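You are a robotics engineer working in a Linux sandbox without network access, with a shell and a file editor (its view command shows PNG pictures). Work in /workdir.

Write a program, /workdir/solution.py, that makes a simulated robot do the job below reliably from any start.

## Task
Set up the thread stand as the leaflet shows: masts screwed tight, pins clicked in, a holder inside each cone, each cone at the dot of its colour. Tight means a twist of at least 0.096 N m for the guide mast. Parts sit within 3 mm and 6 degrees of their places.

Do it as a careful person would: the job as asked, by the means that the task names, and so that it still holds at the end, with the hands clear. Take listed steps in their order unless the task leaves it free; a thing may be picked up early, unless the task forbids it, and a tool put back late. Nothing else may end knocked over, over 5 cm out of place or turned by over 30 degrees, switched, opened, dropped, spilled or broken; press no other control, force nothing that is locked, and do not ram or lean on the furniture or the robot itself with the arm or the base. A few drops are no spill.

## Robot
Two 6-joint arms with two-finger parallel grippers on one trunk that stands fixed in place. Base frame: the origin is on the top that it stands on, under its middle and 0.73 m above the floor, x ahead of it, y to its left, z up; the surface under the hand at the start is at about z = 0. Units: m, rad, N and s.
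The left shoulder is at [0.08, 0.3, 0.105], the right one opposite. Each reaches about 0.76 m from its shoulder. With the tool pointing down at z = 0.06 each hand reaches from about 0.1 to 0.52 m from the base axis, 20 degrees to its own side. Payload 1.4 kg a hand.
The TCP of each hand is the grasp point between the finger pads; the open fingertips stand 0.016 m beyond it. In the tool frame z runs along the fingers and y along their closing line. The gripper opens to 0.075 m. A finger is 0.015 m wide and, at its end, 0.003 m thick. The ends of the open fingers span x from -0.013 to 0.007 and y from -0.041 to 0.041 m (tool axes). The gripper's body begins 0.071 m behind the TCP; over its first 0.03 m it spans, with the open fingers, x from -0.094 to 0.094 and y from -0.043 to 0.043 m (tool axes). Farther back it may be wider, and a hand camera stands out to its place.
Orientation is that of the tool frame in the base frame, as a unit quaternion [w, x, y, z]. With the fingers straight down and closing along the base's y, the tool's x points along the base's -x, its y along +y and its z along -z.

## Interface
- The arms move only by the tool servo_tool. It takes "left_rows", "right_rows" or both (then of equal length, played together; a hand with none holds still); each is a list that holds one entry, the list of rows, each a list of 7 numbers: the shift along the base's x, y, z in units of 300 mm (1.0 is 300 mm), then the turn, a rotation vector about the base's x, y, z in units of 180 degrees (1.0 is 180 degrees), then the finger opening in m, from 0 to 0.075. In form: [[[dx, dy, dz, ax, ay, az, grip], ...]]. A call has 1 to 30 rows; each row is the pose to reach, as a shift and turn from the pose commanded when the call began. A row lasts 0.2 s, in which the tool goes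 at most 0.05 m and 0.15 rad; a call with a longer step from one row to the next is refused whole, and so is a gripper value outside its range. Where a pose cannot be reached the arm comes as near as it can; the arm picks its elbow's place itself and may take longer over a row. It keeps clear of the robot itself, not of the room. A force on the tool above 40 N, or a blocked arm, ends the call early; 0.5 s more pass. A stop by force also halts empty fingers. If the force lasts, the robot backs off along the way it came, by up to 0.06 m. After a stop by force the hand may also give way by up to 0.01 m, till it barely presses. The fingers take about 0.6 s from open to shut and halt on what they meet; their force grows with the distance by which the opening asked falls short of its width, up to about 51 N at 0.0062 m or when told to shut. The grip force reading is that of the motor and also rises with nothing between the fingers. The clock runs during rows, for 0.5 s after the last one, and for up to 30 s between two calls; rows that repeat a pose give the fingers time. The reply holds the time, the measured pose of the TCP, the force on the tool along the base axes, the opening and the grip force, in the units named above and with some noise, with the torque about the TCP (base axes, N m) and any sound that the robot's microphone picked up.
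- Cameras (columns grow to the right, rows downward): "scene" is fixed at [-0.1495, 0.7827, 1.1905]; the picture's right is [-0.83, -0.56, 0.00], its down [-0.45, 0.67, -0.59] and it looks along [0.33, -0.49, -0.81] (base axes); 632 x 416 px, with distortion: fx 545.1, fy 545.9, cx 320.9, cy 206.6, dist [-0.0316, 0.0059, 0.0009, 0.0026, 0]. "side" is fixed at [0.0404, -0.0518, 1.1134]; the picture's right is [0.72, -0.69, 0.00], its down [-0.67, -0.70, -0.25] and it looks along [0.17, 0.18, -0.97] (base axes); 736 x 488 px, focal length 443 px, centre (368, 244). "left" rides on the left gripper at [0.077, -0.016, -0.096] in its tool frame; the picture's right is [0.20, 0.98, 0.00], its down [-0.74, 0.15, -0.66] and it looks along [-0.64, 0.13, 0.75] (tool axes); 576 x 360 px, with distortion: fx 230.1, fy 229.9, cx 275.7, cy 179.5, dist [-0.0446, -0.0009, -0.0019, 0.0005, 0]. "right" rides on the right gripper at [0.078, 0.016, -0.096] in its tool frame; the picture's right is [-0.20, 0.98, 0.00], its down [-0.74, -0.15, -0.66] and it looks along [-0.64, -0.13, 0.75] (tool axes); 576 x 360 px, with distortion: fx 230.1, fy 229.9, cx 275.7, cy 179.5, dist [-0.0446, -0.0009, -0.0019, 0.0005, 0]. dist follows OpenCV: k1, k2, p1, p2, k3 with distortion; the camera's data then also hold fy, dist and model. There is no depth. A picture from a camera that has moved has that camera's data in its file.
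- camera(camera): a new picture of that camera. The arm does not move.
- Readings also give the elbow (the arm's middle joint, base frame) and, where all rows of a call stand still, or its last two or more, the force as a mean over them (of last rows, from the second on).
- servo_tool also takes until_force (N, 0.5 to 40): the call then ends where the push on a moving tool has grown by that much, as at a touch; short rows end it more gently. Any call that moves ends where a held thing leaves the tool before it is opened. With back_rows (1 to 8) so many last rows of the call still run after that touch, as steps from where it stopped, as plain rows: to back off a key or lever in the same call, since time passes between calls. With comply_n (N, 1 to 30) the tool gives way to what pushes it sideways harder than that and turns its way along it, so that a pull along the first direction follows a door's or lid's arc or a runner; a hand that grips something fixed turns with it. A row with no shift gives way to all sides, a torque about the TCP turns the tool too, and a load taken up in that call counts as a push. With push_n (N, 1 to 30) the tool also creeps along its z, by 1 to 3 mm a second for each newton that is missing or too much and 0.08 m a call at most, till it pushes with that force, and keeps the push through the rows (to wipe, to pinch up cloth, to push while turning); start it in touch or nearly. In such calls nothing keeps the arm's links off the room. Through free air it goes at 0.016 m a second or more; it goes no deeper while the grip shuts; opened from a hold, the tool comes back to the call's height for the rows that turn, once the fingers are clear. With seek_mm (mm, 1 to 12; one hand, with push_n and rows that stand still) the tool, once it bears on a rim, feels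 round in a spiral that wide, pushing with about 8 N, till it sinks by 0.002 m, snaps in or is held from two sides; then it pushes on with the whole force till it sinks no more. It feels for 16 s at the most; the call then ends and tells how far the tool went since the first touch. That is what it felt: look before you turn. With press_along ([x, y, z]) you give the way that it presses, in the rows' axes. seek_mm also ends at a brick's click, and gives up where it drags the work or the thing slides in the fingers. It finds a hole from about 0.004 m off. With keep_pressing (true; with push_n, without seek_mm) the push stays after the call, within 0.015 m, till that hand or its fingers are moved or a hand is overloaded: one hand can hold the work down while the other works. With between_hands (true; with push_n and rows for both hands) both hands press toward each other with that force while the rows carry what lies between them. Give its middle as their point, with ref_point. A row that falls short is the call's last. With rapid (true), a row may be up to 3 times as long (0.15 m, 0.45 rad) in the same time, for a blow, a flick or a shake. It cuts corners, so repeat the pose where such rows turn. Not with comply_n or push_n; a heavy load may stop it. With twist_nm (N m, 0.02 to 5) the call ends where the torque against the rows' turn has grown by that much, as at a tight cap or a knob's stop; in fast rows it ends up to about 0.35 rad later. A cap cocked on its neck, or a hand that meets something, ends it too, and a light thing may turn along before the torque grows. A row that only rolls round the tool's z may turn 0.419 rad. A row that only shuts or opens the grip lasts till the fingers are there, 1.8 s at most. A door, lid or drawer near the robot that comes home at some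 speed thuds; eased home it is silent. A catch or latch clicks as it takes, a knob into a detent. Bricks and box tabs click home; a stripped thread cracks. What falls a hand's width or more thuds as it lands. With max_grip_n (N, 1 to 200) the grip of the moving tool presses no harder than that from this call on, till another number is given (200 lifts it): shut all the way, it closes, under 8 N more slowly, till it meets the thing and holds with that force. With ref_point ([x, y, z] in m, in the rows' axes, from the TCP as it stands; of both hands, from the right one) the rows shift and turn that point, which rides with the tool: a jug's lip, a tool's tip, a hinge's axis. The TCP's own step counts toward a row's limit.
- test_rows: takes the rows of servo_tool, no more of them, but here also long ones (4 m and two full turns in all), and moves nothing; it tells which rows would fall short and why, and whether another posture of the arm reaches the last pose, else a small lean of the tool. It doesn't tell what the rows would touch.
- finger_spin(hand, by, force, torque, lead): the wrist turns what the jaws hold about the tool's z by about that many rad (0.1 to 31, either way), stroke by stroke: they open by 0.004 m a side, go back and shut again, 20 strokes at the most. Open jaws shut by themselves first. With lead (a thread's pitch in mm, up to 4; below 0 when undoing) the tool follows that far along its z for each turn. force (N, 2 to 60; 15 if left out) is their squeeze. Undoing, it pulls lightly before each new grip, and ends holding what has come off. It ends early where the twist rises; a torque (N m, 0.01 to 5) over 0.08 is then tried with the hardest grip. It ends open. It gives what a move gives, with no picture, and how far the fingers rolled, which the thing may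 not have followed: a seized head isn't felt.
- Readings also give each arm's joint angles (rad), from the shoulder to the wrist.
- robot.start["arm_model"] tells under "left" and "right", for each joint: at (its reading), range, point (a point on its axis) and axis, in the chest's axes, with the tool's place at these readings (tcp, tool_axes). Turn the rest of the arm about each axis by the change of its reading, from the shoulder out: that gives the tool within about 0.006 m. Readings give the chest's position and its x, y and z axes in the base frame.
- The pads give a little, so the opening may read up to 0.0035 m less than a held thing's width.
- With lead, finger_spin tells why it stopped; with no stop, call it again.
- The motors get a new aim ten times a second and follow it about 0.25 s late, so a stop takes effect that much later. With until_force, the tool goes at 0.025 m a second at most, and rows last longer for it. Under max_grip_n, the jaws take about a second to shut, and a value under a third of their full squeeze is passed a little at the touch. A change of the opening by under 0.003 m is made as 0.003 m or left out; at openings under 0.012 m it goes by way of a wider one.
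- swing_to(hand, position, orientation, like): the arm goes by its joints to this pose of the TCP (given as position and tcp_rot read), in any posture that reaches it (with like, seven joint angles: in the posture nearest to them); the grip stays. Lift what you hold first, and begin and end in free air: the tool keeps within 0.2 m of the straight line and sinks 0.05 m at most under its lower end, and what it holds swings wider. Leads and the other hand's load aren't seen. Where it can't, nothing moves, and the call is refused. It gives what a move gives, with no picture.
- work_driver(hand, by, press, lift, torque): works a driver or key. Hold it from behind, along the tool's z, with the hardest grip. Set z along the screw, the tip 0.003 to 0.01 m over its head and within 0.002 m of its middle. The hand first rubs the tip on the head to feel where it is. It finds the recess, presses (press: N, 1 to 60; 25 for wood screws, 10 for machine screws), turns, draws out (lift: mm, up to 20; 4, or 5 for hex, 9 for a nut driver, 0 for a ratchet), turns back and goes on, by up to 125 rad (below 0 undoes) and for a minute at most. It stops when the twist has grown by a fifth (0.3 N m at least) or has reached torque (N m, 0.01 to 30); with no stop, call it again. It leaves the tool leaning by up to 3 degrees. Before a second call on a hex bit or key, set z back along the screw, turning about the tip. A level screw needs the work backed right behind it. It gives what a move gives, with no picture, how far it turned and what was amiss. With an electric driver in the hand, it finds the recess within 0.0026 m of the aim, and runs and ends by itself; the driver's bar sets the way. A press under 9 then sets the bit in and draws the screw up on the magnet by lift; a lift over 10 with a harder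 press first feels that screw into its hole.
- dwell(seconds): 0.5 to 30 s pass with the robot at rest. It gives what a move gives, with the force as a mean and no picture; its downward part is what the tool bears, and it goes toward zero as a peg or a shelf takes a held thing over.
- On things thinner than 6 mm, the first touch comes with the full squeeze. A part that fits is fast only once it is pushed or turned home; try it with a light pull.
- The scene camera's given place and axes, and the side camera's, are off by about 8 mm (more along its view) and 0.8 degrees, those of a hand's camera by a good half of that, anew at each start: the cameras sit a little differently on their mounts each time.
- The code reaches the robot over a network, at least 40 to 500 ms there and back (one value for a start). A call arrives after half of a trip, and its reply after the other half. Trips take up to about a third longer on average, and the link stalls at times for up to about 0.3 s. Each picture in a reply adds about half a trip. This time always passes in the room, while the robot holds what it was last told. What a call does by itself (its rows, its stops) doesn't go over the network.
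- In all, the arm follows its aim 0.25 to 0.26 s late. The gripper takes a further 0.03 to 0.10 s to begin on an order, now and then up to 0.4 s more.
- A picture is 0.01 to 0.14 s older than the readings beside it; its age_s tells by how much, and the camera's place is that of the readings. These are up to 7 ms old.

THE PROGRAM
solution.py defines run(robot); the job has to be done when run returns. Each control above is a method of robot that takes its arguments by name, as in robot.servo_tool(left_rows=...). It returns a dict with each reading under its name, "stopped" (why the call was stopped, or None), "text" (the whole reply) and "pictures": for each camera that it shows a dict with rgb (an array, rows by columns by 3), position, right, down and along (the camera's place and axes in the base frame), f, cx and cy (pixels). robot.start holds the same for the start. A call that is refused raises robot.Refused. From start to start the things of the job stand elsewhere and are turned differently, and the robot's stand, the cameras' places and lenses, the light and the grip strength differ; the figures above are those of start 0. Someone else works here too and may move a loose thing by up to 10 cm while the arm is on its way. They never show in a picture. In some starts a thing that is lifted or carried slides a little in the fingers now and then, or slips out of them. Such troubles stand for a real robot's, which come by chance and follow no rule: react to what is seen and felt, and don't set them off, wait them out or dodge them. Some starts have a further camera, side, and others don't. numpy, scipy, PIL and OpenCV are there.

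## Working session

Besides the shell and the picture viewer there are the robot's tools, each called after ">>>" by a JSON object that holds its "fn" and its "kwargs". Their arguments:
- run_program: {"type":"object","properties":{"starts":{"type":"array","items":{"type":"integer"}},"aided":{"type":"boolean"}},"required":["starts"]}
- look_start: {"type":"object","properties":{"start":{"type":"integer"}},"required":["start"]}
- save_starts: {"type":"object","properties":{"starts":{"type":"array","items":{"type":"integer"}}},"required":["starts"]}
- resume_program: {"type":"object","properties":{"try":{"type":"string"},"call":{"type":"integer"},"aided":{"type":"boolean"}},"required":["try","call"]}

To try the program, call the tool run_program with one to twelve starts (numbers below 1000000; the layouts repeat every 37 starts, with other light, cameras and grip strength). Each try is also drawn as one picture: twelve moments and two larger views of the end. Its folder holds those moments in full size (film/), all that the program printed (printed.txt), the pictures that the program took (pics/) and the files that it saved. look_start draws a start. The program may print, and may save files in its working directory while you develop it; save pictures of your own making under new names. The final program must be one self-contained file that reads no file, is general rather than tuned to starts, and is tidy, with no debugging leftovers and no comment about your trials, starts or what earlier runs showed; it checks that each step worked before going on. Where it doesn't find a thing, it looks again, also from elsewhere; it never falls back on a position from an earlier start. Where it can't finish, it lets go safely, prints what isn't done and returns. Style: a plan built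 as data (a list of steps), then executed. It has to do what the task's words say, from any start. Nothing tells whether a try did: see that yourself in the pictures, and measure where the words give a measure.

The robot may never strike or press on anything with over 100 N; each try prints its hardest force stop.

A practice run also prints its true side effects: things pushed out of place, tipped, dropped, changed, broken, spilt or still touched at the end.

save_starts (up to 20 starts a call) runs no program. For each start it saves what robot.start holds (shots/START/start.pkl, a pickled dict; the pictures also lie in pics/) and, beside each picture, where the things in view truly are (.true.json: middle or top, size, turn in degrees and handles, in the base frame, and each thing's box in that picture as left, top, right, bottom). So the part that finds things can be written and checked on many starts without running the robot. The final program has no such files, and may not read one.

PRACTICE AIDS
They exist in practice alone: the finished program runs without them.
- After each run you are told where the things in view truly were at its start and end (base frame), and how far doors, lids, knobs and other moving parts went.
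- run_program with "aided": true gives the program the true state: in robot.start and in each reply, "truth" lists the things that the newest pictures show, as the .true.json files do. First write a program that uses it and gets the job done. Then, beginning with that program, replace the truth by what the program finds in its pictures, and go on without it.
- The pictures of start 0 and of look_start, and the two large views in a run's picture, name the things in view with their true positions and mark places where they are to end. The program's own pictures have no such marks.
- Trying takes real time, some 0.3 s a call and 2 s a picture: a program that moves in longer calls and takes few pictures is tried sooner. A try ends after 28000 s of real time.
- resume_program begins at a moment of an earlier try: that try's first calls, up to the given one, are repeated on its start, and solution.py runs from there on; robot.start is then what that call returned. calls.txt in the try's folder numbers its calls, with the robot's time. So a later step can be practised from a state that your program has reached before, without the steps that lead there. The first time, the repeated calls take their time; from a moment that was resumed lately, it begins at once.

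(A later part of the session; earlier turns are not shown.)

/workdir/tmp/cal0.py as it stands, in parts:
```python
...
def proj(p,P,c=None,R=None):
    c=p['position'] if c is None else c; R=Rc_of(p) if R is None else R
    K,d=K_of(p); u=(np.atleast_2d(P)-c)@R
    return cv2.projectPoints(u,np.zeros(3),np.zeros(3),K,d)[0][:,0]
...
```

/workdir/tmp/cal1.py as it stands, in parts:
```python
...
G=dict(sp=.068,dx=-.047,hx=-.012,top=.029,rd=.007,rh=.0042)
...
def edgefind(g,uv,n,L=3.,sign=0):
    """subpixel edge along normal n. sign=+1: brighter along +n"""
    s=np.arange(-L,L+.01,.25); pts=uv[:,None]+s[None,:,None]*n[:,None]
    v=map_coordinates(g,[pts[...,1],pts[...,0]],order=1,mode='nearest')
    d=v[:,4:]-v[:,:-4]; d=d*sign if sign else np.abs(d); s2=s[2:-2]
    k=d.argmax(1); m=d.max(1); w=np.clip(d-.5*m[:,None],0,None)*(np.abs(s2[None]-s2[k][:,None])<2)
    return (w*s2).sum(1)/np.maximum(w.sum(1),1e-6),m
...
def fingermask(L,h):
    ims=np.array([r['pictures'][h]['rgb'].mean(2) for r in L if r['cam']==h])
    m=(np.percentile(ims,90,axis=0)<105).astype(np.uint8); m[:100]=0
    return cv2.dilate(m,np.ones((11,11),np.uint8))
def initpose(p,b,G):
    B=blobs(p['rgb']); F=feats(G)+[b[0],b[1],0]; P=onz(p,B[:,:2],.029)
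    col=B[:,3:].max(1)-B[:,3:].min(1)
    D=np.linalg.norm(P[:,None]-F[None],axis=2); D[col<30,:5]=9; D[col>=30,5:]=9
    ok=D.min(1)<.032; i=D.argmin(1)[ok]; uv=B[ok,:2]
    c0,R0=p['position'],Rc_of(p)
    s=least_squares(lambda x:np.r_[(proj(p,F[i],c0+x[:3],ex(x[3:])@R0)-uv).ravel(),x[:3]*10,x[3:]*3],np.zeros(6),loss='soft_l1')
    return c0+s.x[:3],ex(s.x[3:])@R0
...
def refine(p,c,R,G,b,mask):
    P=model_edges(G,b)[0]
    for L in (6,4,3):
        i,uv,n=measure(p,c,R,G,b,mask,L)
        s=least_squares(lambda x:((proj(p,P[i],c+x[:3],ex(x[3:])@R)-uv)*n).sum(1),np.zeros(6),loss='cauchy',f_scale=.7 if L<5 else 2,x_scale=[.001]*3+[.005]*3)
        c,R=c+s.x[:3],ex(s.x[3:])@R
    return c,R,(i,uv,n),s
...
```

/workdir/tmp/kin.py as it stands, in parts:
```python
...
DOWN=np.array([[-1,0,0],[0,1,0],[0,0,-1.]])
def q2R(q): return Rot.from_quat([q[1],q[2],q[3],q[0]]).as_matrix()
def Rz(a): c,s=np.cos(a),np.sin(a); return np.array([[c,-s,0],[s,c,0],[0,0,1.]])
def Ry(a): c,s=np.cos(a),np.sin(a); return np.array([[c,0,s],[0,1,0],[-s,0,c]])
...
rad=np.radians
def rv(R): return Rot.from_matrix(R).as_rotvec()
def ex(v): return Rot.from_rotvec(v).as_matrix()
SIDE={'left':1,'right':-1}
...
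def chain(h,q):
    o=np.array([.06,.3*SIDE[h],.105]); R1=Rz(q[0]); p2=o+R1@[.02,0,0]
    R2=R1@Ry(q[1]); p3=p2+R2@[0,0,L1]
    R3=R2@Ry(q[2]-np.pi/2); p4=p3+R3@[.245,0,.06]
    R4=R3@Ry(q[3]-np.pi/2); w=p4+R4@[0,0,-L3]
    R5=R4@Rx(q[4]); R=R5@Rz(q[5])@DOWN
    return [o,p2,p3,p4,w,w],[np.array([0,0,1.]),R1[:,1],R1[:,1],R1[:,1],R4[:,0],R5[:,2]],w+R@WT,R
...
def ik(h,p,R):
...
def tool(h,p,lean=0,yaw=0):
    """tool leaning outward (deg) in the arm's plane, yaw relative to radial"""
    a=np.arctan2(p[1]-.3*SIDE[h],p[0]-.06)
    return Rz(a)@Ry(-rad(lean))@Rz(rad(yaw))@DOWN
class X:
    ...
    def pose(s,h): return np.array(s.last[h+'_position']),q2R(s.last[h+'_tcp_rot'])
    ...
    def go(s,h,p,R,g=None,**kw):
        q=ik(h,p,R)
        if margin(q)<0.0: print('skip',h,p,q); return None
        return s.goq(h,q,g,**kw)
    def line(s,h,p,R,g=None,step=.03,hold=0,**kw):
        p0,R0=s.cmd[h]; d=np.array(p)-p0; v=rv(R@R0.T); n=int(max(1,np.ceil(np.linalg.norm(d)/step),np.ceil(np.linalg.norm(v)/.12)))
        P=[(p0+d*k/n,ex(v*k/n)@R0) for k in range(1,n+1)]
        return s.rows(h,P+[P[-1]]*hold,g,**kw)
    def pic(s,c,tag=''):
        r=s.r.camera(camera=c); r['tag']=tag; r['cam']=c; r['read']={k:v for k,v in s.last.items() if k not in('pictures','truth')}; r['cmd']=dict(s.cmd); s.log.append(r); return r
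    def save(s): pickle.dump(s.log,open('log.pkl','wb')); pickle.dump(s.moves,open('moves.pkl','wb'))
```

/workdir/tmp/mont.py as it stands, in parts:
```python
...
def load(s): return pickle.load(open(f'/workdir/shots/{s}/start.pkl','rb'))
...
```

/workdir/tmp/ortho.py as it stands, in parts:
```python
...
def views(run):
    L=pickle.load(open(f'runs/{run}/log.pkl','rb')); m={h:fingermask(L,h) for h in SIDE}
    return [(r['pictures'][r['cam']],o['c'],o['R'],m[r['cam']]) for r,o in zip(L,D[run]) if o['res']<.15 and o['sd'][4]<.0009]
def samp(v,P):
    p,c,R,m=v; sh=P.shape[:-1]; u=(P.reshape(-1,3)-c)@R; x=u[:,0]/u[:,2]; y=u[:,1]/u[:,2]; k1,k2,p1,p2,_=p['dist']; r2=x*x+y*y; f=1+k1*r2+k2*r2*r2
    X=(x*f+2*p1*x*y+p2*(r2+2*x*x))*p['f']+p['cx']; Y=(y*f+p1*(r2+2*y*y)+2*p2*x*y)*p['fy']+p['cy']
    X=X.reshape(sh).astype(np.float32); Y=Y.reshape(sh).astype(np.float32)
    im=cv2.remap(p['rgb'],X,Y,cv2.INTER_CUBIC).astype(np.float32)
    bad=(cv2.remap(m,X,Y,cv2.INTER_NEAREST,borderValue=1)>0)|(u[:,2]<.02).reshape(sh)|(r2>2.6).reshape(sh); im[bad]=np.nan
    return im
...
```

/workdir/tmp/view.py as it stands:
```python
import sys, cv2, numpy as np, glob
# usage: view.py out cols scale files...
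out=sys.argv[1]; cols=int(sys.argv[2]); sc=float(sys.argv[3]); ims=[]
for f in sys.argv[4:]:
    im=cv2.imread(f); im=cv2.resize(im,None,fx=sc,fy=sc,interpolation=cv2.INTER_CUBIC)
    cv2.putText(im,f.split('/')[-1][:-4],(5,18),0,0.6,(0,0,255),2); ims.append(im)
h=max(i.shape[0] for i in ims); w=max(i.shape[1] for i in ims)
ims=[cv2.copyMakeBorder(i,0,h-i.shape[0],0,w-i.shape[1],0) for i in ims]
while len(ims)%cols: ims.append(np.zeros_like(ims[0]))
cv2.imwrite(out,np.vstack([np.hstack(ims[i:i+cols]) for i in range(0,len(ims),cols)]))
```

View /workdir/tmp/m.png

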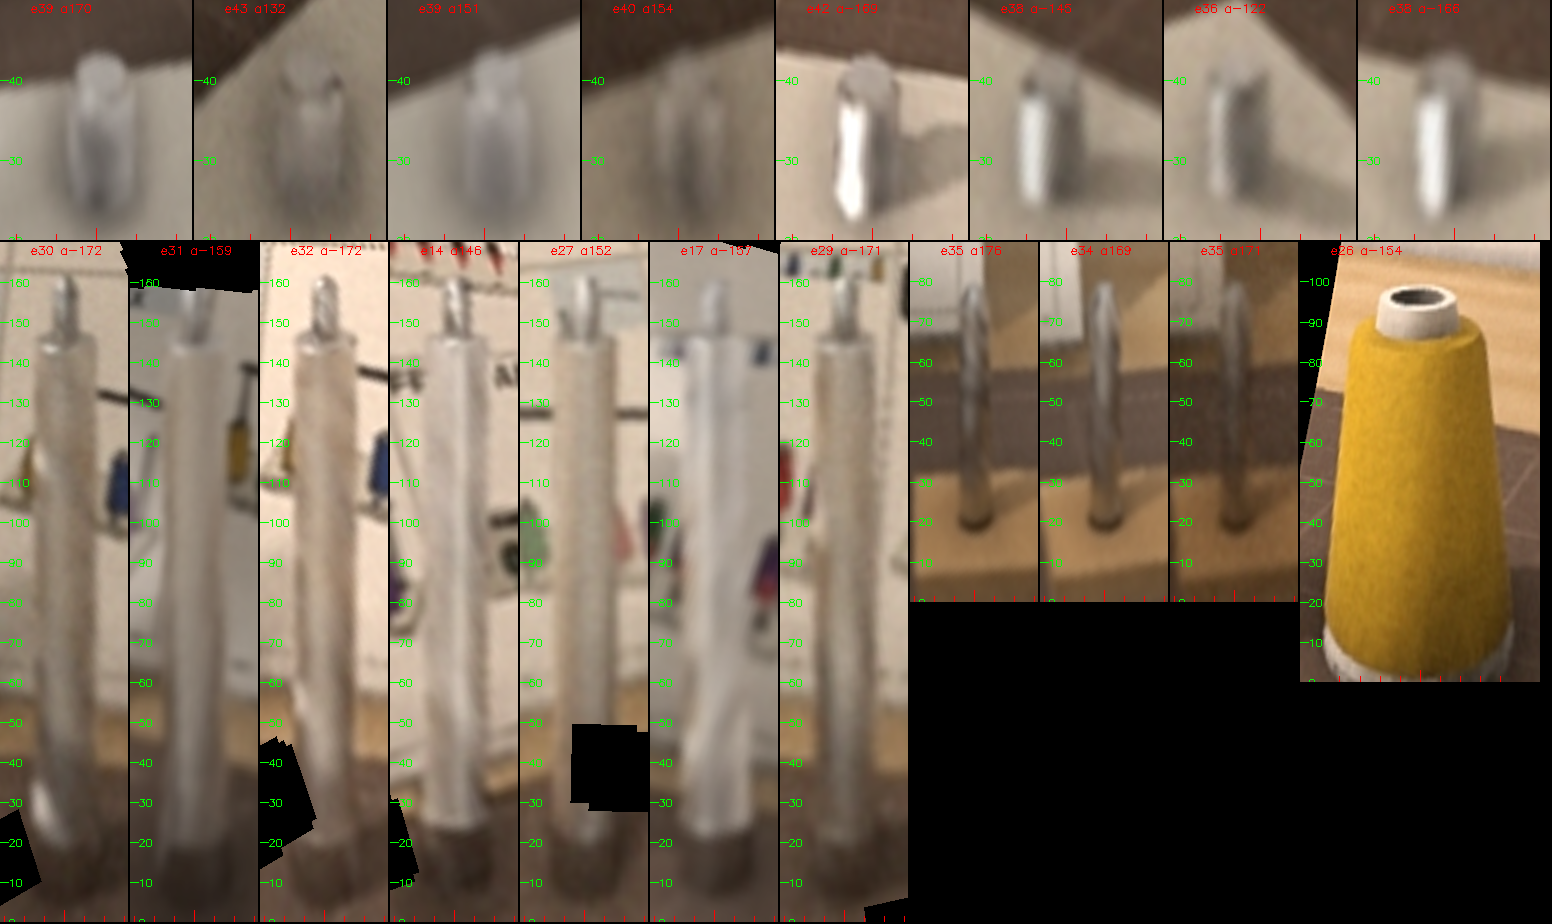

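```bash
cd /workdir
cat tmp/kin.py > solution.py; cat >> solution.py <<'E'
def run(robot):
    x=X(robot)
    for h in SIDE: x.line(h,x.pose(h)[0]+[-.03,0,.05],tool(h,x.pose(h)[0],12))
    pl=np.array([.29,.13,.125]); x.go('left',[.29,.16,.17],tool('left',[.29,.16,.17],10))
    pr=np.array([.27,-.14,.17]); Rr=Rz(rad(90))@Ry(-rad(35))@DOWN; print(ik('right',pr,Rr)); x.go('right',pr,Rr,hold=1)
    for yaw in (0,-45,-90,-135):
        x.go('left',pl,Rz(rad(yaw))@DOWN,hold=1); x.pic('right',f'hand{yaw}')
    x.go('left',pl,Rz(rad(-90))@DOWN,g=0.,hold=4); x.pic('right','shut')
    x.go('left',[.3,.2,.19],tool('left',[.3,.2,.19],15),g=.075); x.go('left',[.33,.33,.19],tool('left',[.33,.33,.19],15))
    p=np.array([.3,-.05,.19]); x.go('right',p,tool('right',p,15))
    for h,p in (('right',[.30,-.03,.075]),('left',[.30,.11,.075])):
        if h=='left': x.go('left',[.3,.15,.19],tool('left',[.3,.15,.19],15))
        x.go(h,p,DOWN,hold=1)
        for g in (.075,.05,.03,.015,0.):
            x.go(h,p,DOWN,g=g,hold=4); x.pic(h,f'g{g}')
        x.go(h,p,DOWN,g=.075,hold=2)
        if h=='right':
            for p,l,yw in (([.37,-.1,.06],0,-40),([.355,-.11,.06],0,-100),([.34,-.22,.065],0,0),([.34,-.22,.12],0,0),([.45,-.14,.11],15,-20),([.47,-.23,.115],15,0),([.47,-.15,.2],25,0),([.5,-.03,.19],28,-20),([.49,-.03,.245],42,-30),([.47,.05,.24],45,-30),([.3,-.2,.2],20,0)):
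                if x.go(h,p,tool(h,p,l,yw),hold=1): x.pic(h,'close')
        else:
            for p,l,yw in (([.3,.12,.19],15,0),([.45,.12,.22],25,20),([.5,.12,.26],42,20),([.40,.26,.16],12,0),([.37,.36,.15],5,0)):
                if x.go(h,p,tool(h,p,l,yw),hold=1): x.pic(h,'close')
    x.save()
E
```

```text
(no output)
```

>>> {"fn": "run_program", "kwargs": {"starts": [12]}}

```text
start 12: the program ran to its end; ended at 92 s after 72 calls; force stops 0; side effects: none; picture: runs/005_start12/film.png
truly, at the start (base frame, m): thread stand base middle [0.29, 0.04, 0.025], turned -90.0 degrees; cone holder middle [0.117, -0.201, 0.014], turned -143.0 degrees; thread cone middle [0.396, 0.262, 0.052], turned -15.0 degrees; cone holder middle [0.226, -0.25, 0.023], turned -1.0 degrees; thread cone middle [0.291, 0.422, 0.052], turned 86.0 degrees; cone holder middle [0.133, -0.389, 0.014], turned 141.0 degrees; thread cone middle [0.269, 0.325, 0.052], turned -27.0 degrees; cone holder middle [0.322, -0.217, 0.023], turned -171.0 degrees; thread cone middle [0.417, 0.428, 0.052], turned -114.0 degrees; cone holder middle [0.308, -0.31, 0.023], turned -3.0 degrees; thread cone middle [0.35, 0.355, 0.052], turned -90.0 degrees; thread guide bar middle [0.41, 0.04, 0.021], turned -90.0 degrees; spool pin middle [0.44, -0.185, 0.043], turned -90.0 degrees; spool pin middle [0.44, -0.23, 0.043], turned -90.0 degrees; spool pin middle [0.44, -0.275, 0.043], turned -90.0 degrees; spool pin middle [0.44, -0.32, 0.043], turned -90.0 degrees
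truly, at the end (base frame, m): thread stand base middle [0.29, 0.04, 0.025], turned -90.0 degrees; cone holder middle [0.117, -0.201, 0.014], turned -143.0 degrees; thread cone middle [0.396, 0.262, 0.052], turned -15.0 degrees; cone holder middle [0.226, -0.25, 0.023], turned -1.0 degrees; thread cone middle [0.291, 0.422, 0.052], turned 86.0 degrees; cone holder middle [0.133, -0.389, 0.014], turned 141.0 degrees; thread cone middle [0.269, 0.325, 0.052], turned -27.0 degrees; cone holder middle [0.322, -0.217, 0.023], turned -171.0 degrees; thread cone middle [0.417, 0.428, 0.052], turned -114.0 degrees; cone holder middle [0.308, -0.31, 0.023], turned -3.0 degrees; thread cone middle [0.35, 0.355, 0.052], turned -90.0 degrees; thread guide bar middle [0.41, 0.04, 0.021], turned -90.0 degrees; spool pin middle [0.44, -0.185, 0.043], turned -90.0 degrees; spool pin middle [0.44, -0.23, 0.043], turned -90.0 degrees; spool pin middle [0.44, -0.275, 0.043], turned -90.0 degrees; spool pin middle [0.44, -0.32, 0.043], turned -90.0 degrees
[ 0.44718819 -0.22017845  1.87358746  1.19416726  0.5435466   1.04112653]
skip right [0.5, -0.03, 0.19] None
```

```bash
cd /workdir; python3 - <<'E'
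import pickle, cv2, numpy as np
L=pickle.load(open('runs/005_start12/log.pkl','rb'))
import os; os.makedirs('tmp/p5',exist_ok=True)
for i,r in enumerate(L):
    cv2.imwrite(f"tmp/p5/{i:02d}_{r['cam']}_{r['tag']}.png",r['pictures'][r['cam']]['rgb'][:,:,::-1])
E
python3 tmp/view.py tmp/m.png 3 1.05 tmp/p5/0[0-5]* tmp/p5/0[789]* tmp/p5/1[0-5]*
```

```text
(no output)
```

View /workdir/tmp/m.png

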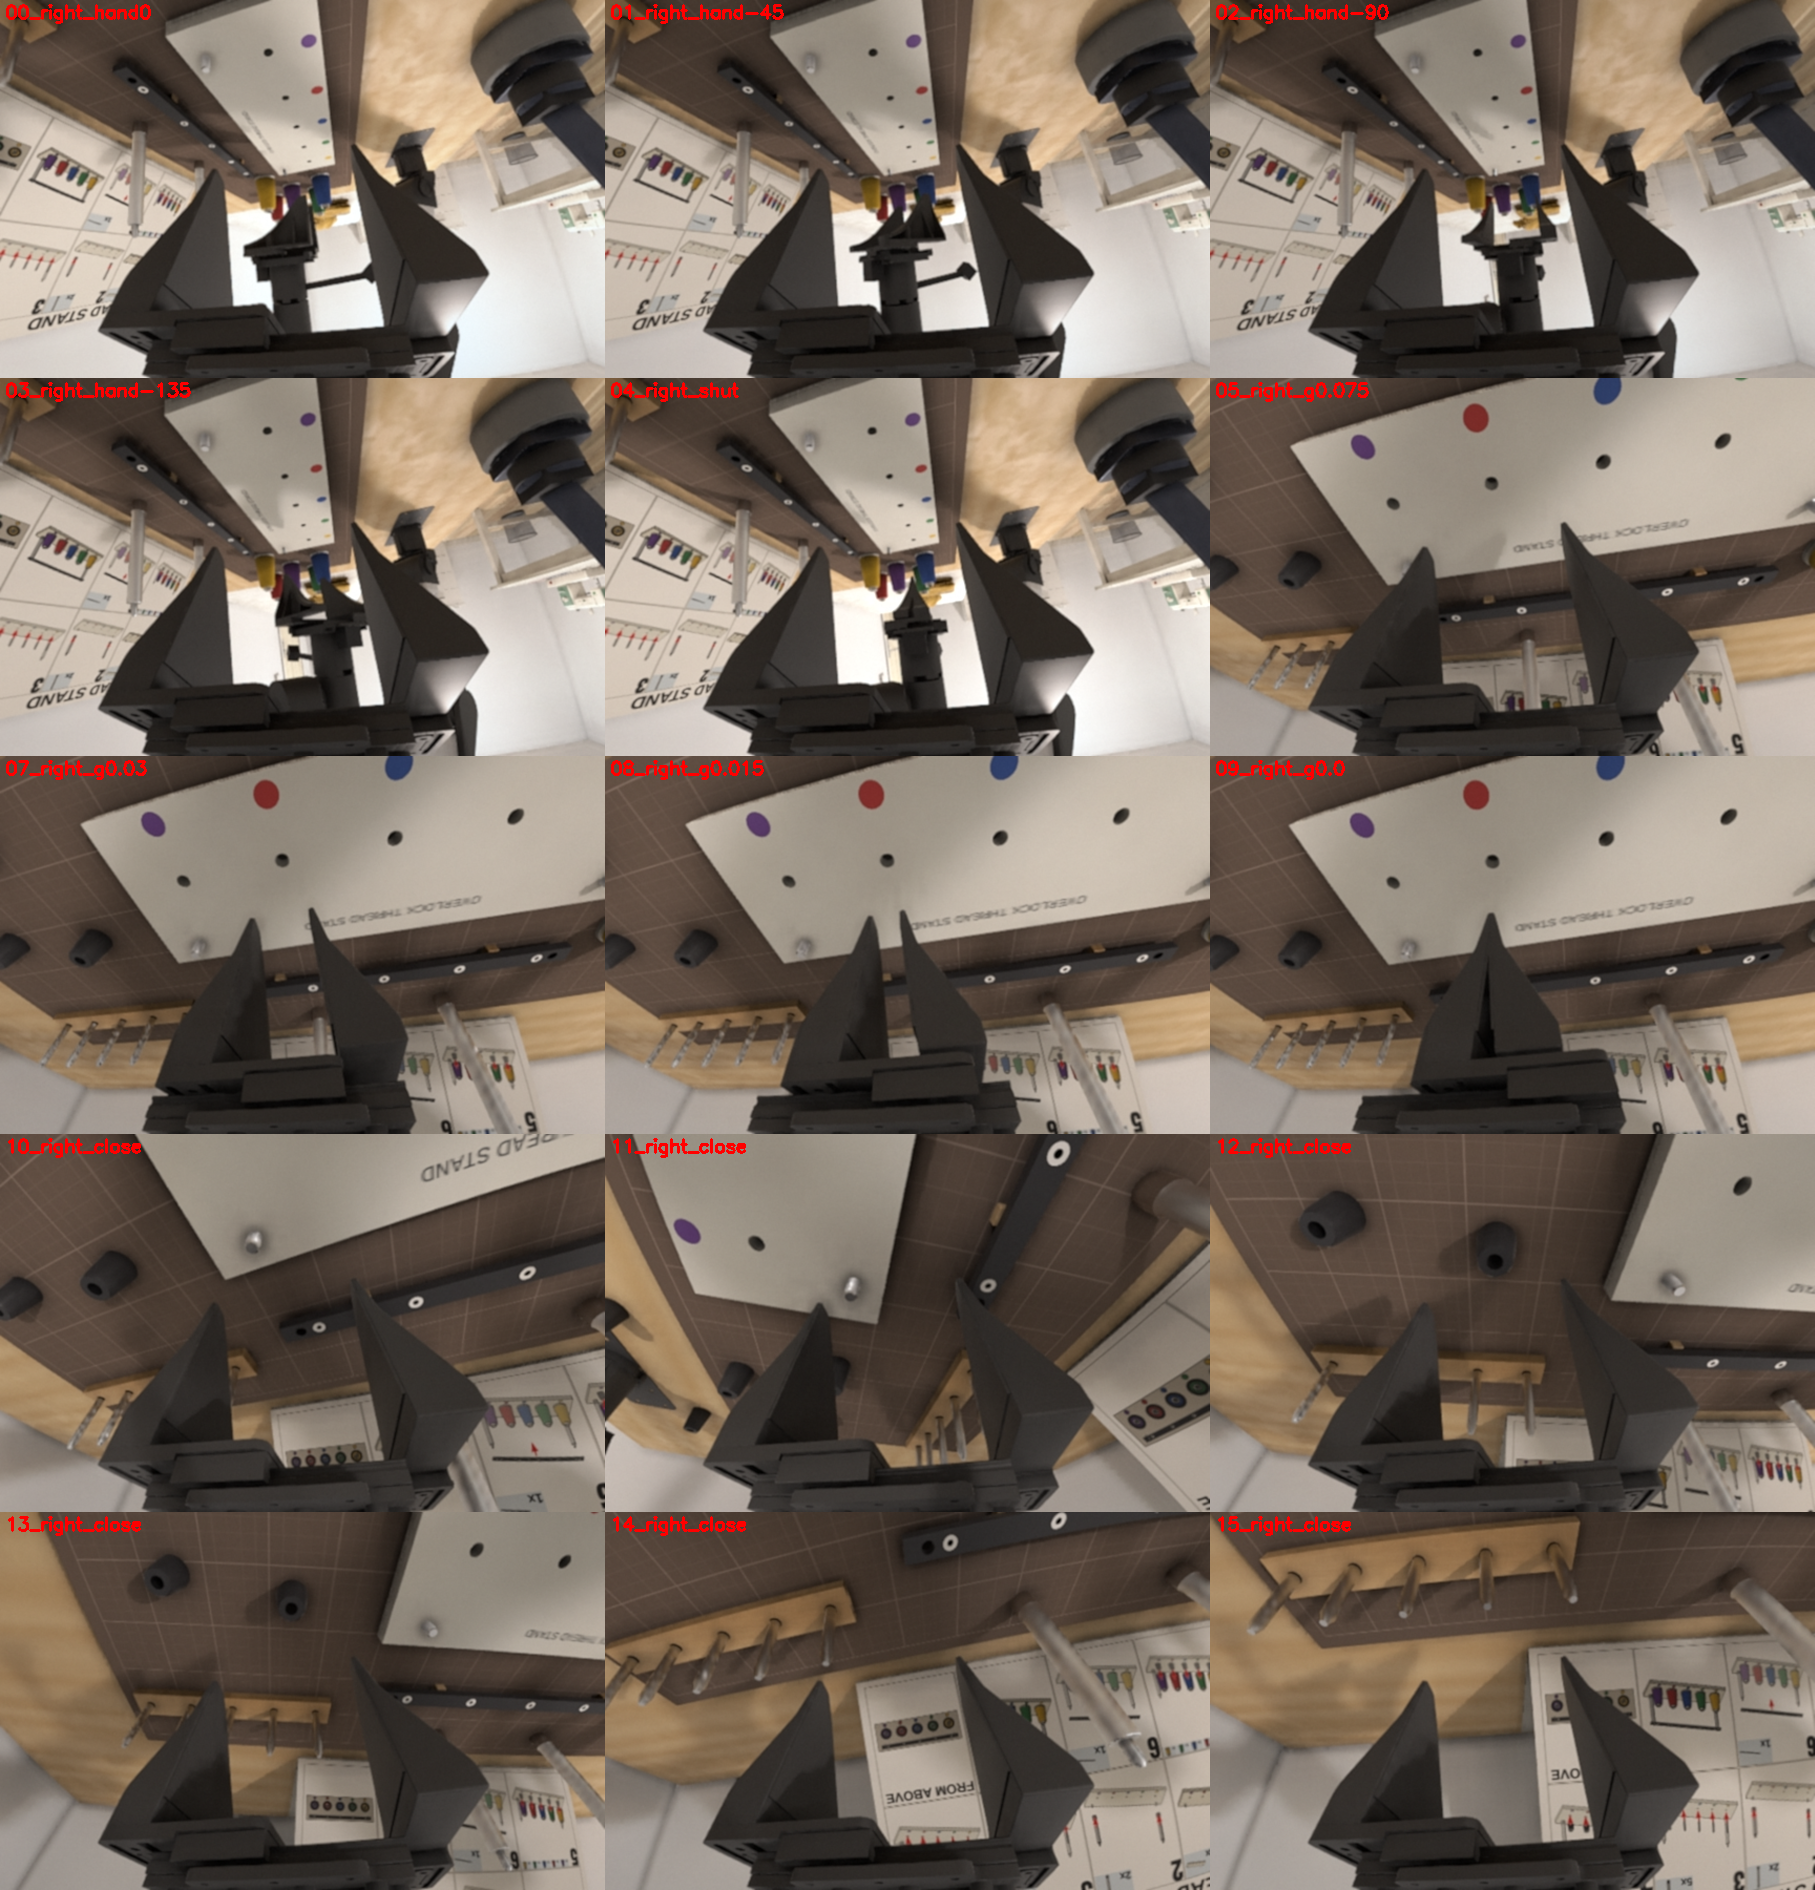

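```bash
cd /workdir; cat > tmp/g2.py <<'E'
import warnings; warnings.filterwarnings('ignore')
from ortho import *
from cal1 import *
G.update(sp=.068,dx=-.049,hx=-.012,rd=.00665,rh=.00407,top=.027)
L=pickle.load(open('runs/005_start12/log.pkl','rb')); z=np.zeros((360,576),np.uint8); out=[]
for i,ax in((0,0),(2,1),(4,1)):
    r=L[i]; p=r['pictures']['right']; c,R,_,s=refine(p,*initpose(p,[.29,.04],G),G,[.29,.04],z); print(np.median(abs(s.fun)))
    tp=np.array(r['read']['left_position'])+[.002,.007,-.004]; tR=ex(rad([2.3,1.5,-1]))@q2R(r['read']['left_tcp_rot'])
    u=np.arange(-.13,.13,.0005); w=np.arange(-.22,.03,.0005); P=np.zeros((len(w),len(u),3)); P[...,ax]=u[None]; P[...,2]=w[:,None]; P[...,1-ax]=(0 if ax==0 else -.04)
    im=samp((p,c,R,z),P@tR.T+tp); im=np.ascontiguousarray((255*(np.clip(np.nan_to_num(im),0,255)/255)**.6).astype(np.uint8)[:,:,::-1])
    for a in np.arange(-.12,.13,.02):
        for b in np.arange(-.2,.03,.02): cv2.circle(im,(int((a+.13)/.0005),int((b+.22)/.0005)),1,(0,0,255),-1)
        cv2.putText(im,f'{a*1000:.0f}',(int((a+.13)/.0005)-10,12),0,.35,(0,0,255))
    for b in np.arange(-.2,.03,.02): cv2.putText(im,f'{b*1000:.0f}',(0,int((b+.22)/.0005)+4),0,.35,(0,0,255))
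    out.append(im)
top=np.hstack(out)
ims=[cv2.resize(L[i]['pictures'][L[i]['cam']]['rgb'][::-1,::-1,::-1][90:,110:500],None,fx=2,fy=2,interpolation=cv2.INTER_CUBIC) for i in(17,26)]
print([(i,r['cam'],r['tag']) for i,r in enumerate(L)][15:])
cv2.imwrite('tmp/m.png',np.vstack([top,np.hstack(ims)[:,:top.shape[1]]]))
E
python3 tmp/g2.py
```

```text
0.15213063543662422
0.14235598125823096
0.14808243611163835
[(15, 'right', 'close'), (16, 'right', 'close'), (17, 'right', 'close'), (18, 'right', 'close'), (19, 'right', 'close'), (20, 'left', 'g0.075'), (21, 'left', 'g0.05'), (22, 'left', 'g0.03'), (23, 'left', 'g0.015'), (24, 'left', 'g0.0'), (25, 'left', 'close'), (26, 'left', 'close'), (27, 'left', 'close'), (28, 'left', 'close'), (29, 'left', 'close')]
```

View /workdir/tmp/m.png

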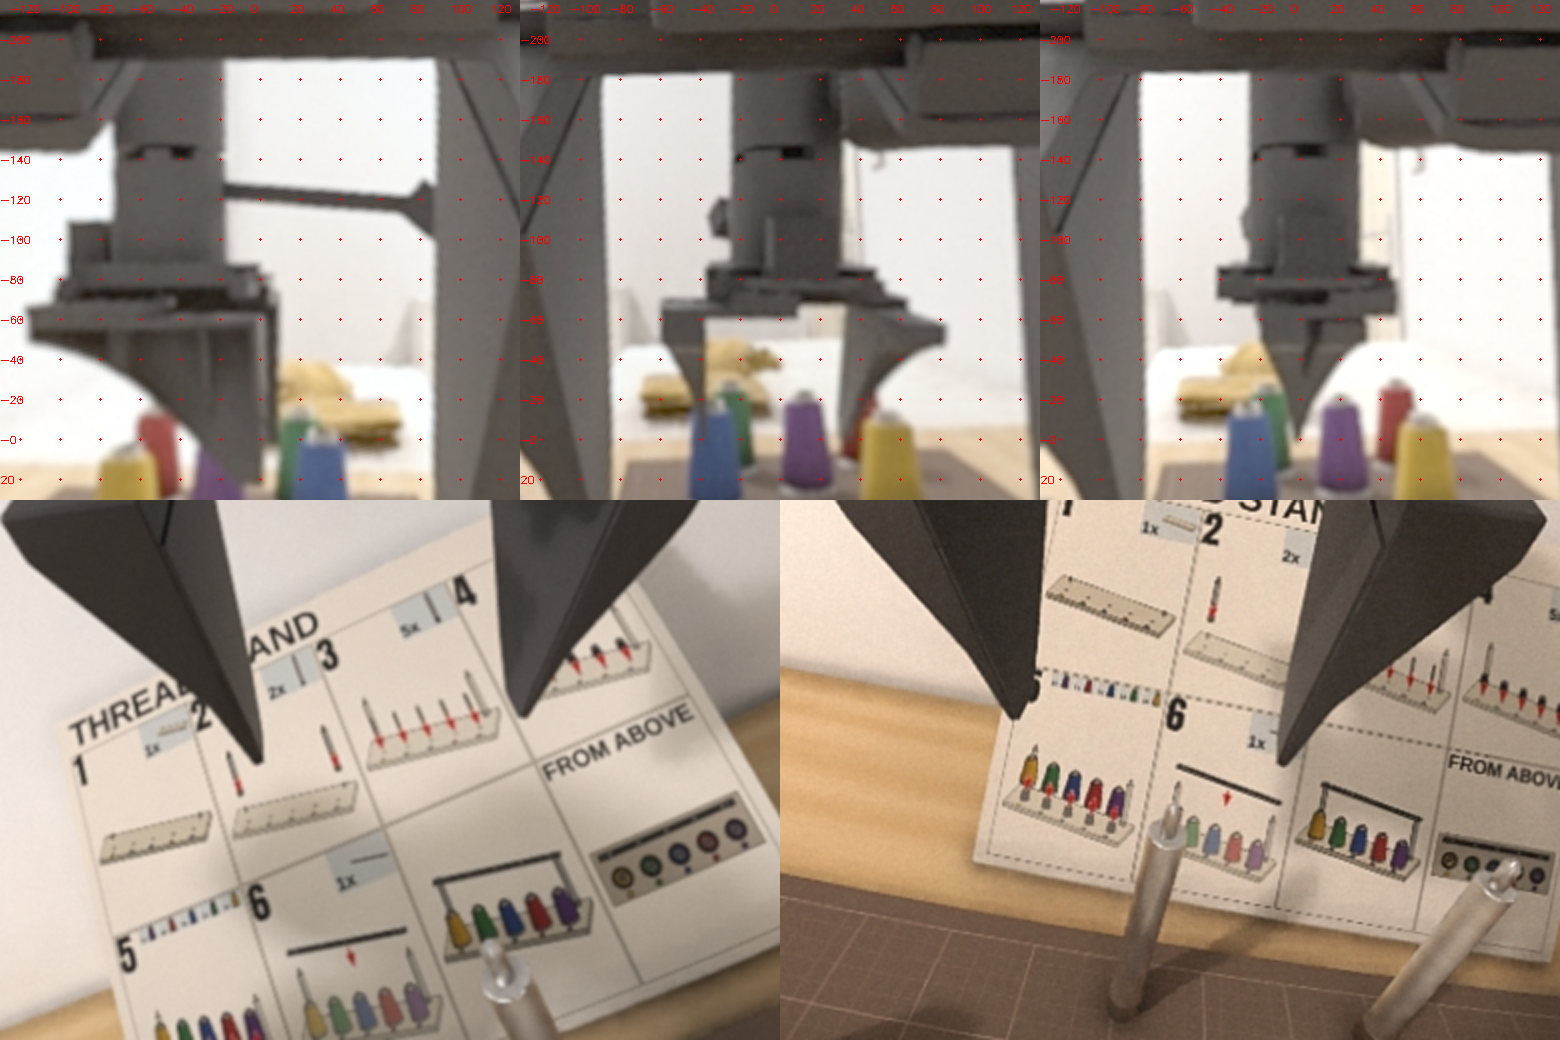

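```bash
cd /workdir
cat > tmp/cal4.py <<'E'
from cal0 import *
D=pickle.load(open('tmp/cal.pkl','rb'))
def grav(h,q):
    P,A,p,R=chain(h,q); hand=P[4]+R@[0,0,.07]
    ms=[(1,(P[1]+P[2])/2,1.2),(2,(P[2]+P[3])/2,1.0),(3,(P[3]+P[4])/2,.45),(4,P[4],.4),(5,hand,.7)]
    return np.array([sum(A[i]@np.cross(c-P[i],[0,0,-9.81*m]) for j,c,m in ms if j>=i) for i in range(6)])
def sk(v): return np.array([[0,-v[2],v[1]],[v[2],0,-v[0]],[-v[1],v[0],0]])
def design(h,o):
    P,A,p,R=chain(h,o['q']); tw=lambda a,c:np.r_[np.cross(a,p-c),a]; J=np.array([tw(a,c) for a,c in zip(A,P)]).T
    e=ik(h,*o['cmd'])-o['q']; t=grav(h,o['q']); d={}
    d['off']=(J,.02); d['flex']=(J*t,[.005,.005,.005,.02,.02,.02]); d['sgn']=(J*np.clip(e/.003,-1,1),.003); d['lin']=(J*e,.3)
    d['cam']=(np.array([np.r_[a,0,0,0] for a in R.T]+[tw(a,o['c0']) for a in R.T]).T,[.005]*3+[.01]*3)
    d['basep']=(np.eye(6)[:,:3],.004); d['baser']=(np.array([tw(a,P[0]) for a in np.eye(3)[:2]]).T,.01)
    d['len']=(np.array([np.r_[(P[i+1]-P[i])/np.linalg.norm(P[i+1]-P[i]),0,0,0] for i in range(4)]).T,.002)
    d['lat']=(np.r_[A[1],0,0,0][:,None],.003)
    d['scale']=(J*(o['q']-[0,.2,1.5,1.2,0,0]),.01); d['sq']=(J*(o['q']-[0,.2,1.5,1.2,0,0])**2,.005)
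    X=[]
    for i in range(1,6):
        n=np.cross(A[i],P[min(i+1,4)]-P[i] if i<4 else A[9-i]); n/=np.linalg.norm(n); X+=[tw(n,P[i]),tw(np.cross(n,A[i]),P[i])]
    d['axes']=(np.array(X).T,.005)
    er=rv(o['R']@o['R0'].T); y=np.r_[o['c']-[0,0,.002]-o['c0']+np.cross(er,p-o['c0']),er]
    return d,y
S={(run,h):[design(h,o) for o in A if o['h']==h and o['res']<.2 and o['sd'][4]<.0012] for run,A in D.items() for h in SIDE}
W=np.array([1/.0005]*3+[1/.002]*3)
def loo(use,show=()):
    E=[]
    for key,V in S.items():
        sg=np.concatenate([np.broadcast_to(V[0][0][k][1],V[0][0][k][0].shape[1]) for k in use])
        X=np.array([np.hstack([d[k][0] for k in use])*sg*W[:,None] for d,y in V]); Y=np.array([y*W for d,y in V])
        H=np.einsum('nij,nik->jk',X,X)+np.eye(len(sg)); g=np.einsum('nij,ni->j',X,Y)
        for x,y in zip(X,Y): E.append((y-x@np.linalg.solve(H-x.T@x,g-x.T@y))/W)
        if show:
            th=np.linalg.solve(H,g)*sg; i=0; print(' ',key,end=' ')
            for k in use:
                n=V[0][0][k][0].shape[1]
                if k in show: print(k,(th[i:i+n]*1000).round(1),end=' ')
                i+=n
            print()
    E=np.array(E); print(use[2:],(E[:,:3].std(0)*1000).round(2),np.degrees(E[:,3:].std(0)).round(2))
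b=['off','cam','basep','baser']
for u in ([],['flex'],['flex','sgn'],['flex','lin'],['sgn'],['sgn','len'],['sgn','scale'],['flex','sgn','len'],['flex','sgn','scale'],['flex','sgn','scale','len'],['flex','sgn','scale','sq'],['flex','sgn','scale','axes'],['flex','sgn','lin','scale','len','axes','sq','lat']): loo(b+u)
loo(b+['flex','sgn','scale','len'],['sgn','scale','basep','baser'])
E
python3 tmp/cal4.py
```

```text
['basep', 'baser'] [0.75 0.73 0.41] [0.15 0.14 0.2 ]
['basep', 'baser', 'flex'] [0.74 0.72 0.4 ] [0.11 0.13 0.2 ]
['basep', 'baser', 'flex', 'sgn'] [0.49 0.43 0.27] [0.07 0.09 0.1 ]
['basep', 'baser', 'flex', 'lin'] [0.53 0.48 0.26] [0.07 0.08 0.09]
['basep', 'baser', 'sgn'] [0.52 0.45 0.31] [0.1 0.1 0.1]
['basep', 'baser', 'sgn', 'len'] [0.51 0.44 0.3 ] [0.1 0.1 0.1]
['basep', 'baser', 'sgn', 'scale'] [0.5  0.45 0.29] [0.09 0.1  0.09]
['basep', 'baser', 'flex', 'sgn', 'len'] [0.49 0.44 0.27] [0.07 0.08 0.1 ]
['basep', 'baser', 'flex', 'sgn', 'scale'] [0.49 0.44 0.28] [0.07 0.08 0.09]
['basep', 'baser', 'flex', 'sgn', 'scale', 'len'] [0.49 0.44 0.27] [0.07 0.08 0.09]
['basep', 'baser', 'flex', 'sgn', 'scale', 'sq'] [0.49 0.44 0.28] [0.07 0.09 0.09]
['basep', 'baser', 'flex', 'sgn', 'scale', 'axes'] [0.49 0.44 0.27] [0.07 0.08 0.09]
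['basep', 'baser', 'flex', 'sgn', 'lin', 'scale', 'len', 'axes', 'sq', 'lat'] [0.51 0.44 0.26] [0.07 0.08 0.08]
  ('004_start12', 'left') basep [13.8  2.9 -3.2] baser [ -2.8 -18.4] sgn [-3.3 -1.  -0.3 -0.6 -1.5 -1.3] scale [-0.3 -2.3  1.2  2.9 -3.8 -2.2] 
  ('004_start12', 'right') basep [ 1.5 -1.1 -2.5] baser [ -2.7 -23.1] sgn [-2.1 -0.9 -0.3 -0.5 -1.6 -0.6] scale [-6.1  0.6 -0.5 -1.6 -0.7 -1.4] 
  ('004_start49', 'left') basep [13.9  0.8 -2.4] baser [ -4.1 -16.6] sgn [-2.8 -1.2 -0.1 -1.8 -2.5 -3.5] scale [-4.4 -2.8  0.4  4.7 -3.9 -0.8] 
  ('004_start49', 'right') basep [ 1.3 -1.  -1.1] baser [ -3.7 -17.2] sgn [-2.6 -1.1 -0.5 -1.4 -1.9 -3.1] scale [ 3.   1.8 -2.6 -4.3 -0.8 -1.3] 
  ('004_start13', 'left') basep [-4.4  1.5 -1.4] baser [  1.5 -19.1] sgn [-2.4 -0.6 -0.3 -0.6 -0.9 -0.6] scale [-2.9 -3.   0.3  1.2 -5.8 -2.1] 
  ('004_start13', 'right') basep [-5.4  0.4 -1.4] baser [  0.  -15.6] sgn [-1.7 -0.7 -0.3 -0.6 -1.3 -1.7] scale [-5.   3.9 -0.1 -1.3 -3.7 -0.1] 
['basep', 'baser', 'flex', 'sgn', 'scale', 'len'] [0.49 0.44 0.27] [0.07 0.08 0.09]
```

```bash
cd /workdir; cat > tmp/g3.py <<'E'
import warnings; warnings.filterwarnings('ignore')
from ortho import *
from scipy.signal import find_peaks
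for run,yb in(('004_start12',.04),('004_start13',.09)):
    V=views(run)
    def prof(ax,lo,hi,a,b):
        u=np.arange(lo,hi,.00025); w=np.arange(a,b,.001); P=np.zeros((len(u),len(w),3)); P[...,ax]=u[:,None]; P[...,1-ax]=w[None]; P[...,2]=.011
        A=[]
        for v in V:
            im=np.log(samp(v,P).mean(2)+1); dist=np.linalg.norm(P-v[1],axis=2); im[dist>.3]=np.nan
            A.append(np.nanmedian(im-cv2.blur(im,(1,33)),1))
        m=np.nan_to_num(np.nanmedian(A,0)); k=find_peaks(m,height=.03,distance=40)[0]; return u[k],m[k]
    u,m=prof(0,.17,.53,yb+.19,yb+.23); print('x',((u-.29)*1000).round(1),m.round(2))
    u,m=prof(0,.17,.53,yb-.25,yb-.19); print('x',((u-.29)*1000).round(1),m.round(2))
    u,m=prof(1,yb-.46,yb+.46,.19,.22); print('y',((u-yb)*1000).round(1),m.round(2))
    u,m=prof(1,yb-.46,yb+.46,.355,.39); print('y',((u-yb)*1000).round(1),m.round(2))
E
python3 tmp/g3.py
```

```text
x [-105.5  -90.   -79.7  -55.7  -40.5] [0.09 0.19 0.03 0.17 0.06]
x [-105.5  -90.2] [0.07 0.13]
y [] []
y [] []
x [-105.5  -90.2  -54.5] [0.14 0.21 0.16]
x [] []
y [] []
y [] []
```

```bash
cd /workdir; cat > tmp/g4.py <<'E'
import warnings; warnings.filterwarnings('ignore')
from cal1 import *
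D=pickle.load(open('tmp/cal.pkl','rb'))
G=dict(sp=.068,dx=-.049,hx=-.012,rd=.00665,rh=.00407,dz=0.,ez=0.,ex=.06,ex2=.06,ey=.18,mz=-.017,gx=-.09,gy=0.025,gsx=.05,gsy=.05,bx=.12,bz=-.002,br=.004,mt=0.)
a=np.linspace(0,2*np.pi,16,endpoint=False); C=np.c_[np.cos(a),np.sin(a),0*a]
def model(G):
    P=[];T=[];K=[]
    for x,z,r,sg,kk in((G['dx'],G['dz'],G['rd'],-1,0),(G['hx'],0,G['rh'],-1,0),(G['bx'],G['bz'],G['br'],1,3)):
        for k in range(-2,3): P.append([x,k*G['sp'],z]+r*C); T.append(sg*C); K+=[kk]*16
    for c,t,n,hl in [([G['ex'],0],[0,1],[1,0],.175),([-G['ex2'],0],[0,1],[-1,0],.175),([0,G['ey']],[1,0],[0,1],.055),([0,-G['ey']],[1,0],[0,-1],.055)]:
        s=np.arange(-hl,hl+1e-6,.005); P.append(np.c_[c[0]+s*t[0],c[1]+s*t[1],0*s+G['ez']]); T.append(np.tile([*n,0],(len(s),1))); K+=[1]*len(s)
    for i in range(7):
        s=np.arange(-.4,.4,.01)+.002; P.append(np.c_[0*s+G['gx']+i*G['gsx'],s,0*s+G['mz']+G['mt']*(i*.05-.09)]); T.append(np.tile([1,0,0],(len(s),1))); K+=[2]*len(s)
    for i in range(-9,9):
        s=np.arange(-.085,.21,.01); P.append(np.c_[s,0*s+G['gy']+i*G['gsy'],G['mz']+G['mt']*s]); T.append(np.tile([0,1,0],(len(s),1))); K+=[2]*len(s)
    return np.vstack(P),np.vstack(T),np.array(K)
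def meas(p,c,R,mask,L):
    g=cv2.GaussianBlur(p['rgb'].min(2).astype(np.float32),(0,0),.6); lg=np.log(p['rgb'].astype(np.float32).mean(2)+2)
    P,T,K=model(G); uv=proj(p,P,c,R); t=proj(p,P+1e-4*np.cross(T,[0,0,1.]),c,R)-uv; t/=np.linalg.norm(t,axis=1)[:,None]; n=np.c_[-t[:,1],t[:,0]]
    n*=np.sign(((proj(p,P+1e-4*T,c,R)-uv)*n).sum(1))[:,None]
    z=((P-c)@R); ok=(z[:,2]>.02)&(np.abs(z[:,0]/z[:,2])<1.5)&(np.abs(z[:,1]/z[:,2])<1)&(uv>6).all(1)&(uv<[569,353]).all(1)
    ok[ok]&=mask[uv[ok,1].astype(int),uv[ok,0].astype(int)]==0
    ok&=(K!=1)|(((c-P)*T).sum(1)<0)
    o,m=edgefind(g,uv,n,3,-1); good=m>12
    s=np.arange(-L-2,L+2.01,.25); pts=uv[:,None,None]+s[None,:,None,None]*n[:,None,None]+np.arange(-3,4,1.5)[None,None,:,None]*t[:,None,None]
    v=map_coordinates(lg,[pts[...,1],pts[...,0]],order=1,mode='nearest').mean(2); d=v[:,8:-8]-np.maximum(v[:,16:],v[:,:-16]); d2=v[:,8:-8]-(v[:,16:]+v[:,:-16])/2; s2=s[8:-8]
    k=d.argmax(1); m2=d.max(1); w=np.clip(d2-.5*m2[:,None],0,None)*(np.abs(s2[None]-s2[k][:,None])<1.5); o2=(w*s2).sum(1)/(w.sum(1)+1e-9)
    Q=c+(P-c)*((0-c[2])/(P[:,2]-c[2]))[:,None]; hid=((abs(Q[:,0])<.064)&(abs(Q[:,1])<.184))|((abs(P[:,0])<.064)&(abs(P[:,1])<.184))
    o=np.where(K==2,o2,o); ok&=np.where(K==2,(m2>.04)&(m2<.4)&~hid&(v.max(1)<np.log(150))&(np.linalg.norm(P-c,axis=1)<.35),good)
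    return np.nonzero(ok)[0],(uv+o[:,None]*n)[ok],n[ok]
V=[]
for run,b in(('004_start12',[.29,.04,.029]),('004_start13',[.29,.09,.029])):
    L=pickle.load(open(f'runs/{run}/log.pkl','rb')); m={h:fingermask(L,h) for h in SIDE}
    V+=[[r['pictures'][r['cam']],o['c']-b,o['R'],m[r['cam']]] for r,o in zip(L,D[run]) if o['res']<.15 and o['sd'][4]<.0009][::2]
def solve(keys,L,its,fs):
  for it in range(its):
    H=0;gq=0;rr=[];KK=[]; P0,_,K=model(G); dP=[model({**G,k:G[k]+1e-5})[0] for k in keys]
    for v in V:
        p,c,R,m=v; i,uv,n=meas(p,c,R,m,L); f=lambda P,x=np.zeros(6):((proj(p,P[i],c+x[:3],ex(x[3:])@R)-uv)*n).sum(1)
        r0=f(P0); Jg=np.array([(f(P)-r0)/1e-5 for P in dP]).T; Jp=np.array([(f(P0,e*1e-5)-r0)/1e-5 for e in np.eye(6)]).T
        w=1/np.sqrt(1+(r0/fs)**2)*np.where(K[i]==2,.5,1); Jg*=w[:,None]; Jp*=w[:,None]; A=np.linalg.lstsq(Jp,np.c_[Jg,r0*w],rcond=None)[0]; Jg-=Jp@A[:,:-1]
        H+=Jg.T@Jg; gq+=Jg.T@(r0*w); rr.append(r0); KK.append(K[i]); v.append(A)
    d=-np.linalg.solve(H,gq)
    for k,e in zip(keys,d): G[k]+=e
    for v in V: A=v.pop(); x=-(A[:,-1]+A[:,:-1]@d); v[1]=v[1]+x[:3]; v[2]=ex(x[3:])@v[2]
  rr=np.concatenate(rr);KK=np.concatenate(KK)
  print({k:round(float(v)*1000,2) for k,v in G.items()},[(int((KK==k).sum()),round(float(np.median(abs(rr[KK==k]))),2)) for k in range(4)])
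G.update(mt=.018,mz=-.0165,gsy=.0503,gy=.0245,gsx=.0505)
solve(['mz','gx','gy','gsx','gsy','bx','bz','br','mt'],5,6,1.5)
solve(['dx','hx','rd','rh','dz','ez','ex','ey','mz','gx','gy','gsx','gsy','bx','bz','br','mt'],3,8,.6)
G['mt']=0
solve(['dx','hx','rd','rh','dz','ez','ex','ey','mz','gx','gy','gsx','gsy','bx','bz','br'],3,12,.6)
E
python3 tmp/g4.py
```

```text
{'sp': 68.0, 'dx': -49.0, 'hx': -12.0, 'rd': 6.65, 'rh': 4.07, 'dz': 0.0, 'ez': 0.0, 'ex': 60.0, 'ex2': 60.0, 'ey': 180.0, 'mz': -17.96, 'gx': -90.08, 'gy': 24.68, 'gsx': 49.93, 'gsy': 49.97, 'bx': 119.86, 'bz': -1.81, 'br': 5.01, 'mt': 1.79} [(7388, 0.14), (4905, 0.07), (4501, 0.11), (2813, 0.18)]
{'sp': 68.0, 'dx': -48.82, 'hx': -11.89, 'rd': 6.64, 'rh': 4.07, 'dz': 0.39, 'ez': 0.15, 'ex': 60.01, 'ex2': 60.0, 'ey': 180.02, 'mz': -17.83, 'gx': -89.99, 'gy': 24.68, 'gsx': 49.92, 'gsy': 49.98, 'bx': 120.01, 'bz': -2.0, 'br': 5.01, 'mt': -0.92} [(7389, 0.12), (4904, 0.06), (4438, 0.1), (2814, 0.18)]
{'sp': 68.0, 'dx': -48.83, 'hx': -11.9, 'rd': 6.65, 'rh': 4.07, 'dz': 0.37, 'ez': 0.16, 'ex': 60.02, 'ex2': 60.0, 'ey': 180.02, 'mz': -17.81, 'gx': -89.98, 'gy': 24.67, 'gsx': 49.9, 'gsy': 49.98, 'bx': 120.0, 'bz': -1.94, 'br': 5.01, 'mt': 0.0} [(7389, 0.11), (4904, 0.06), (4441, 0.1), (2814, 0.18)]
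```

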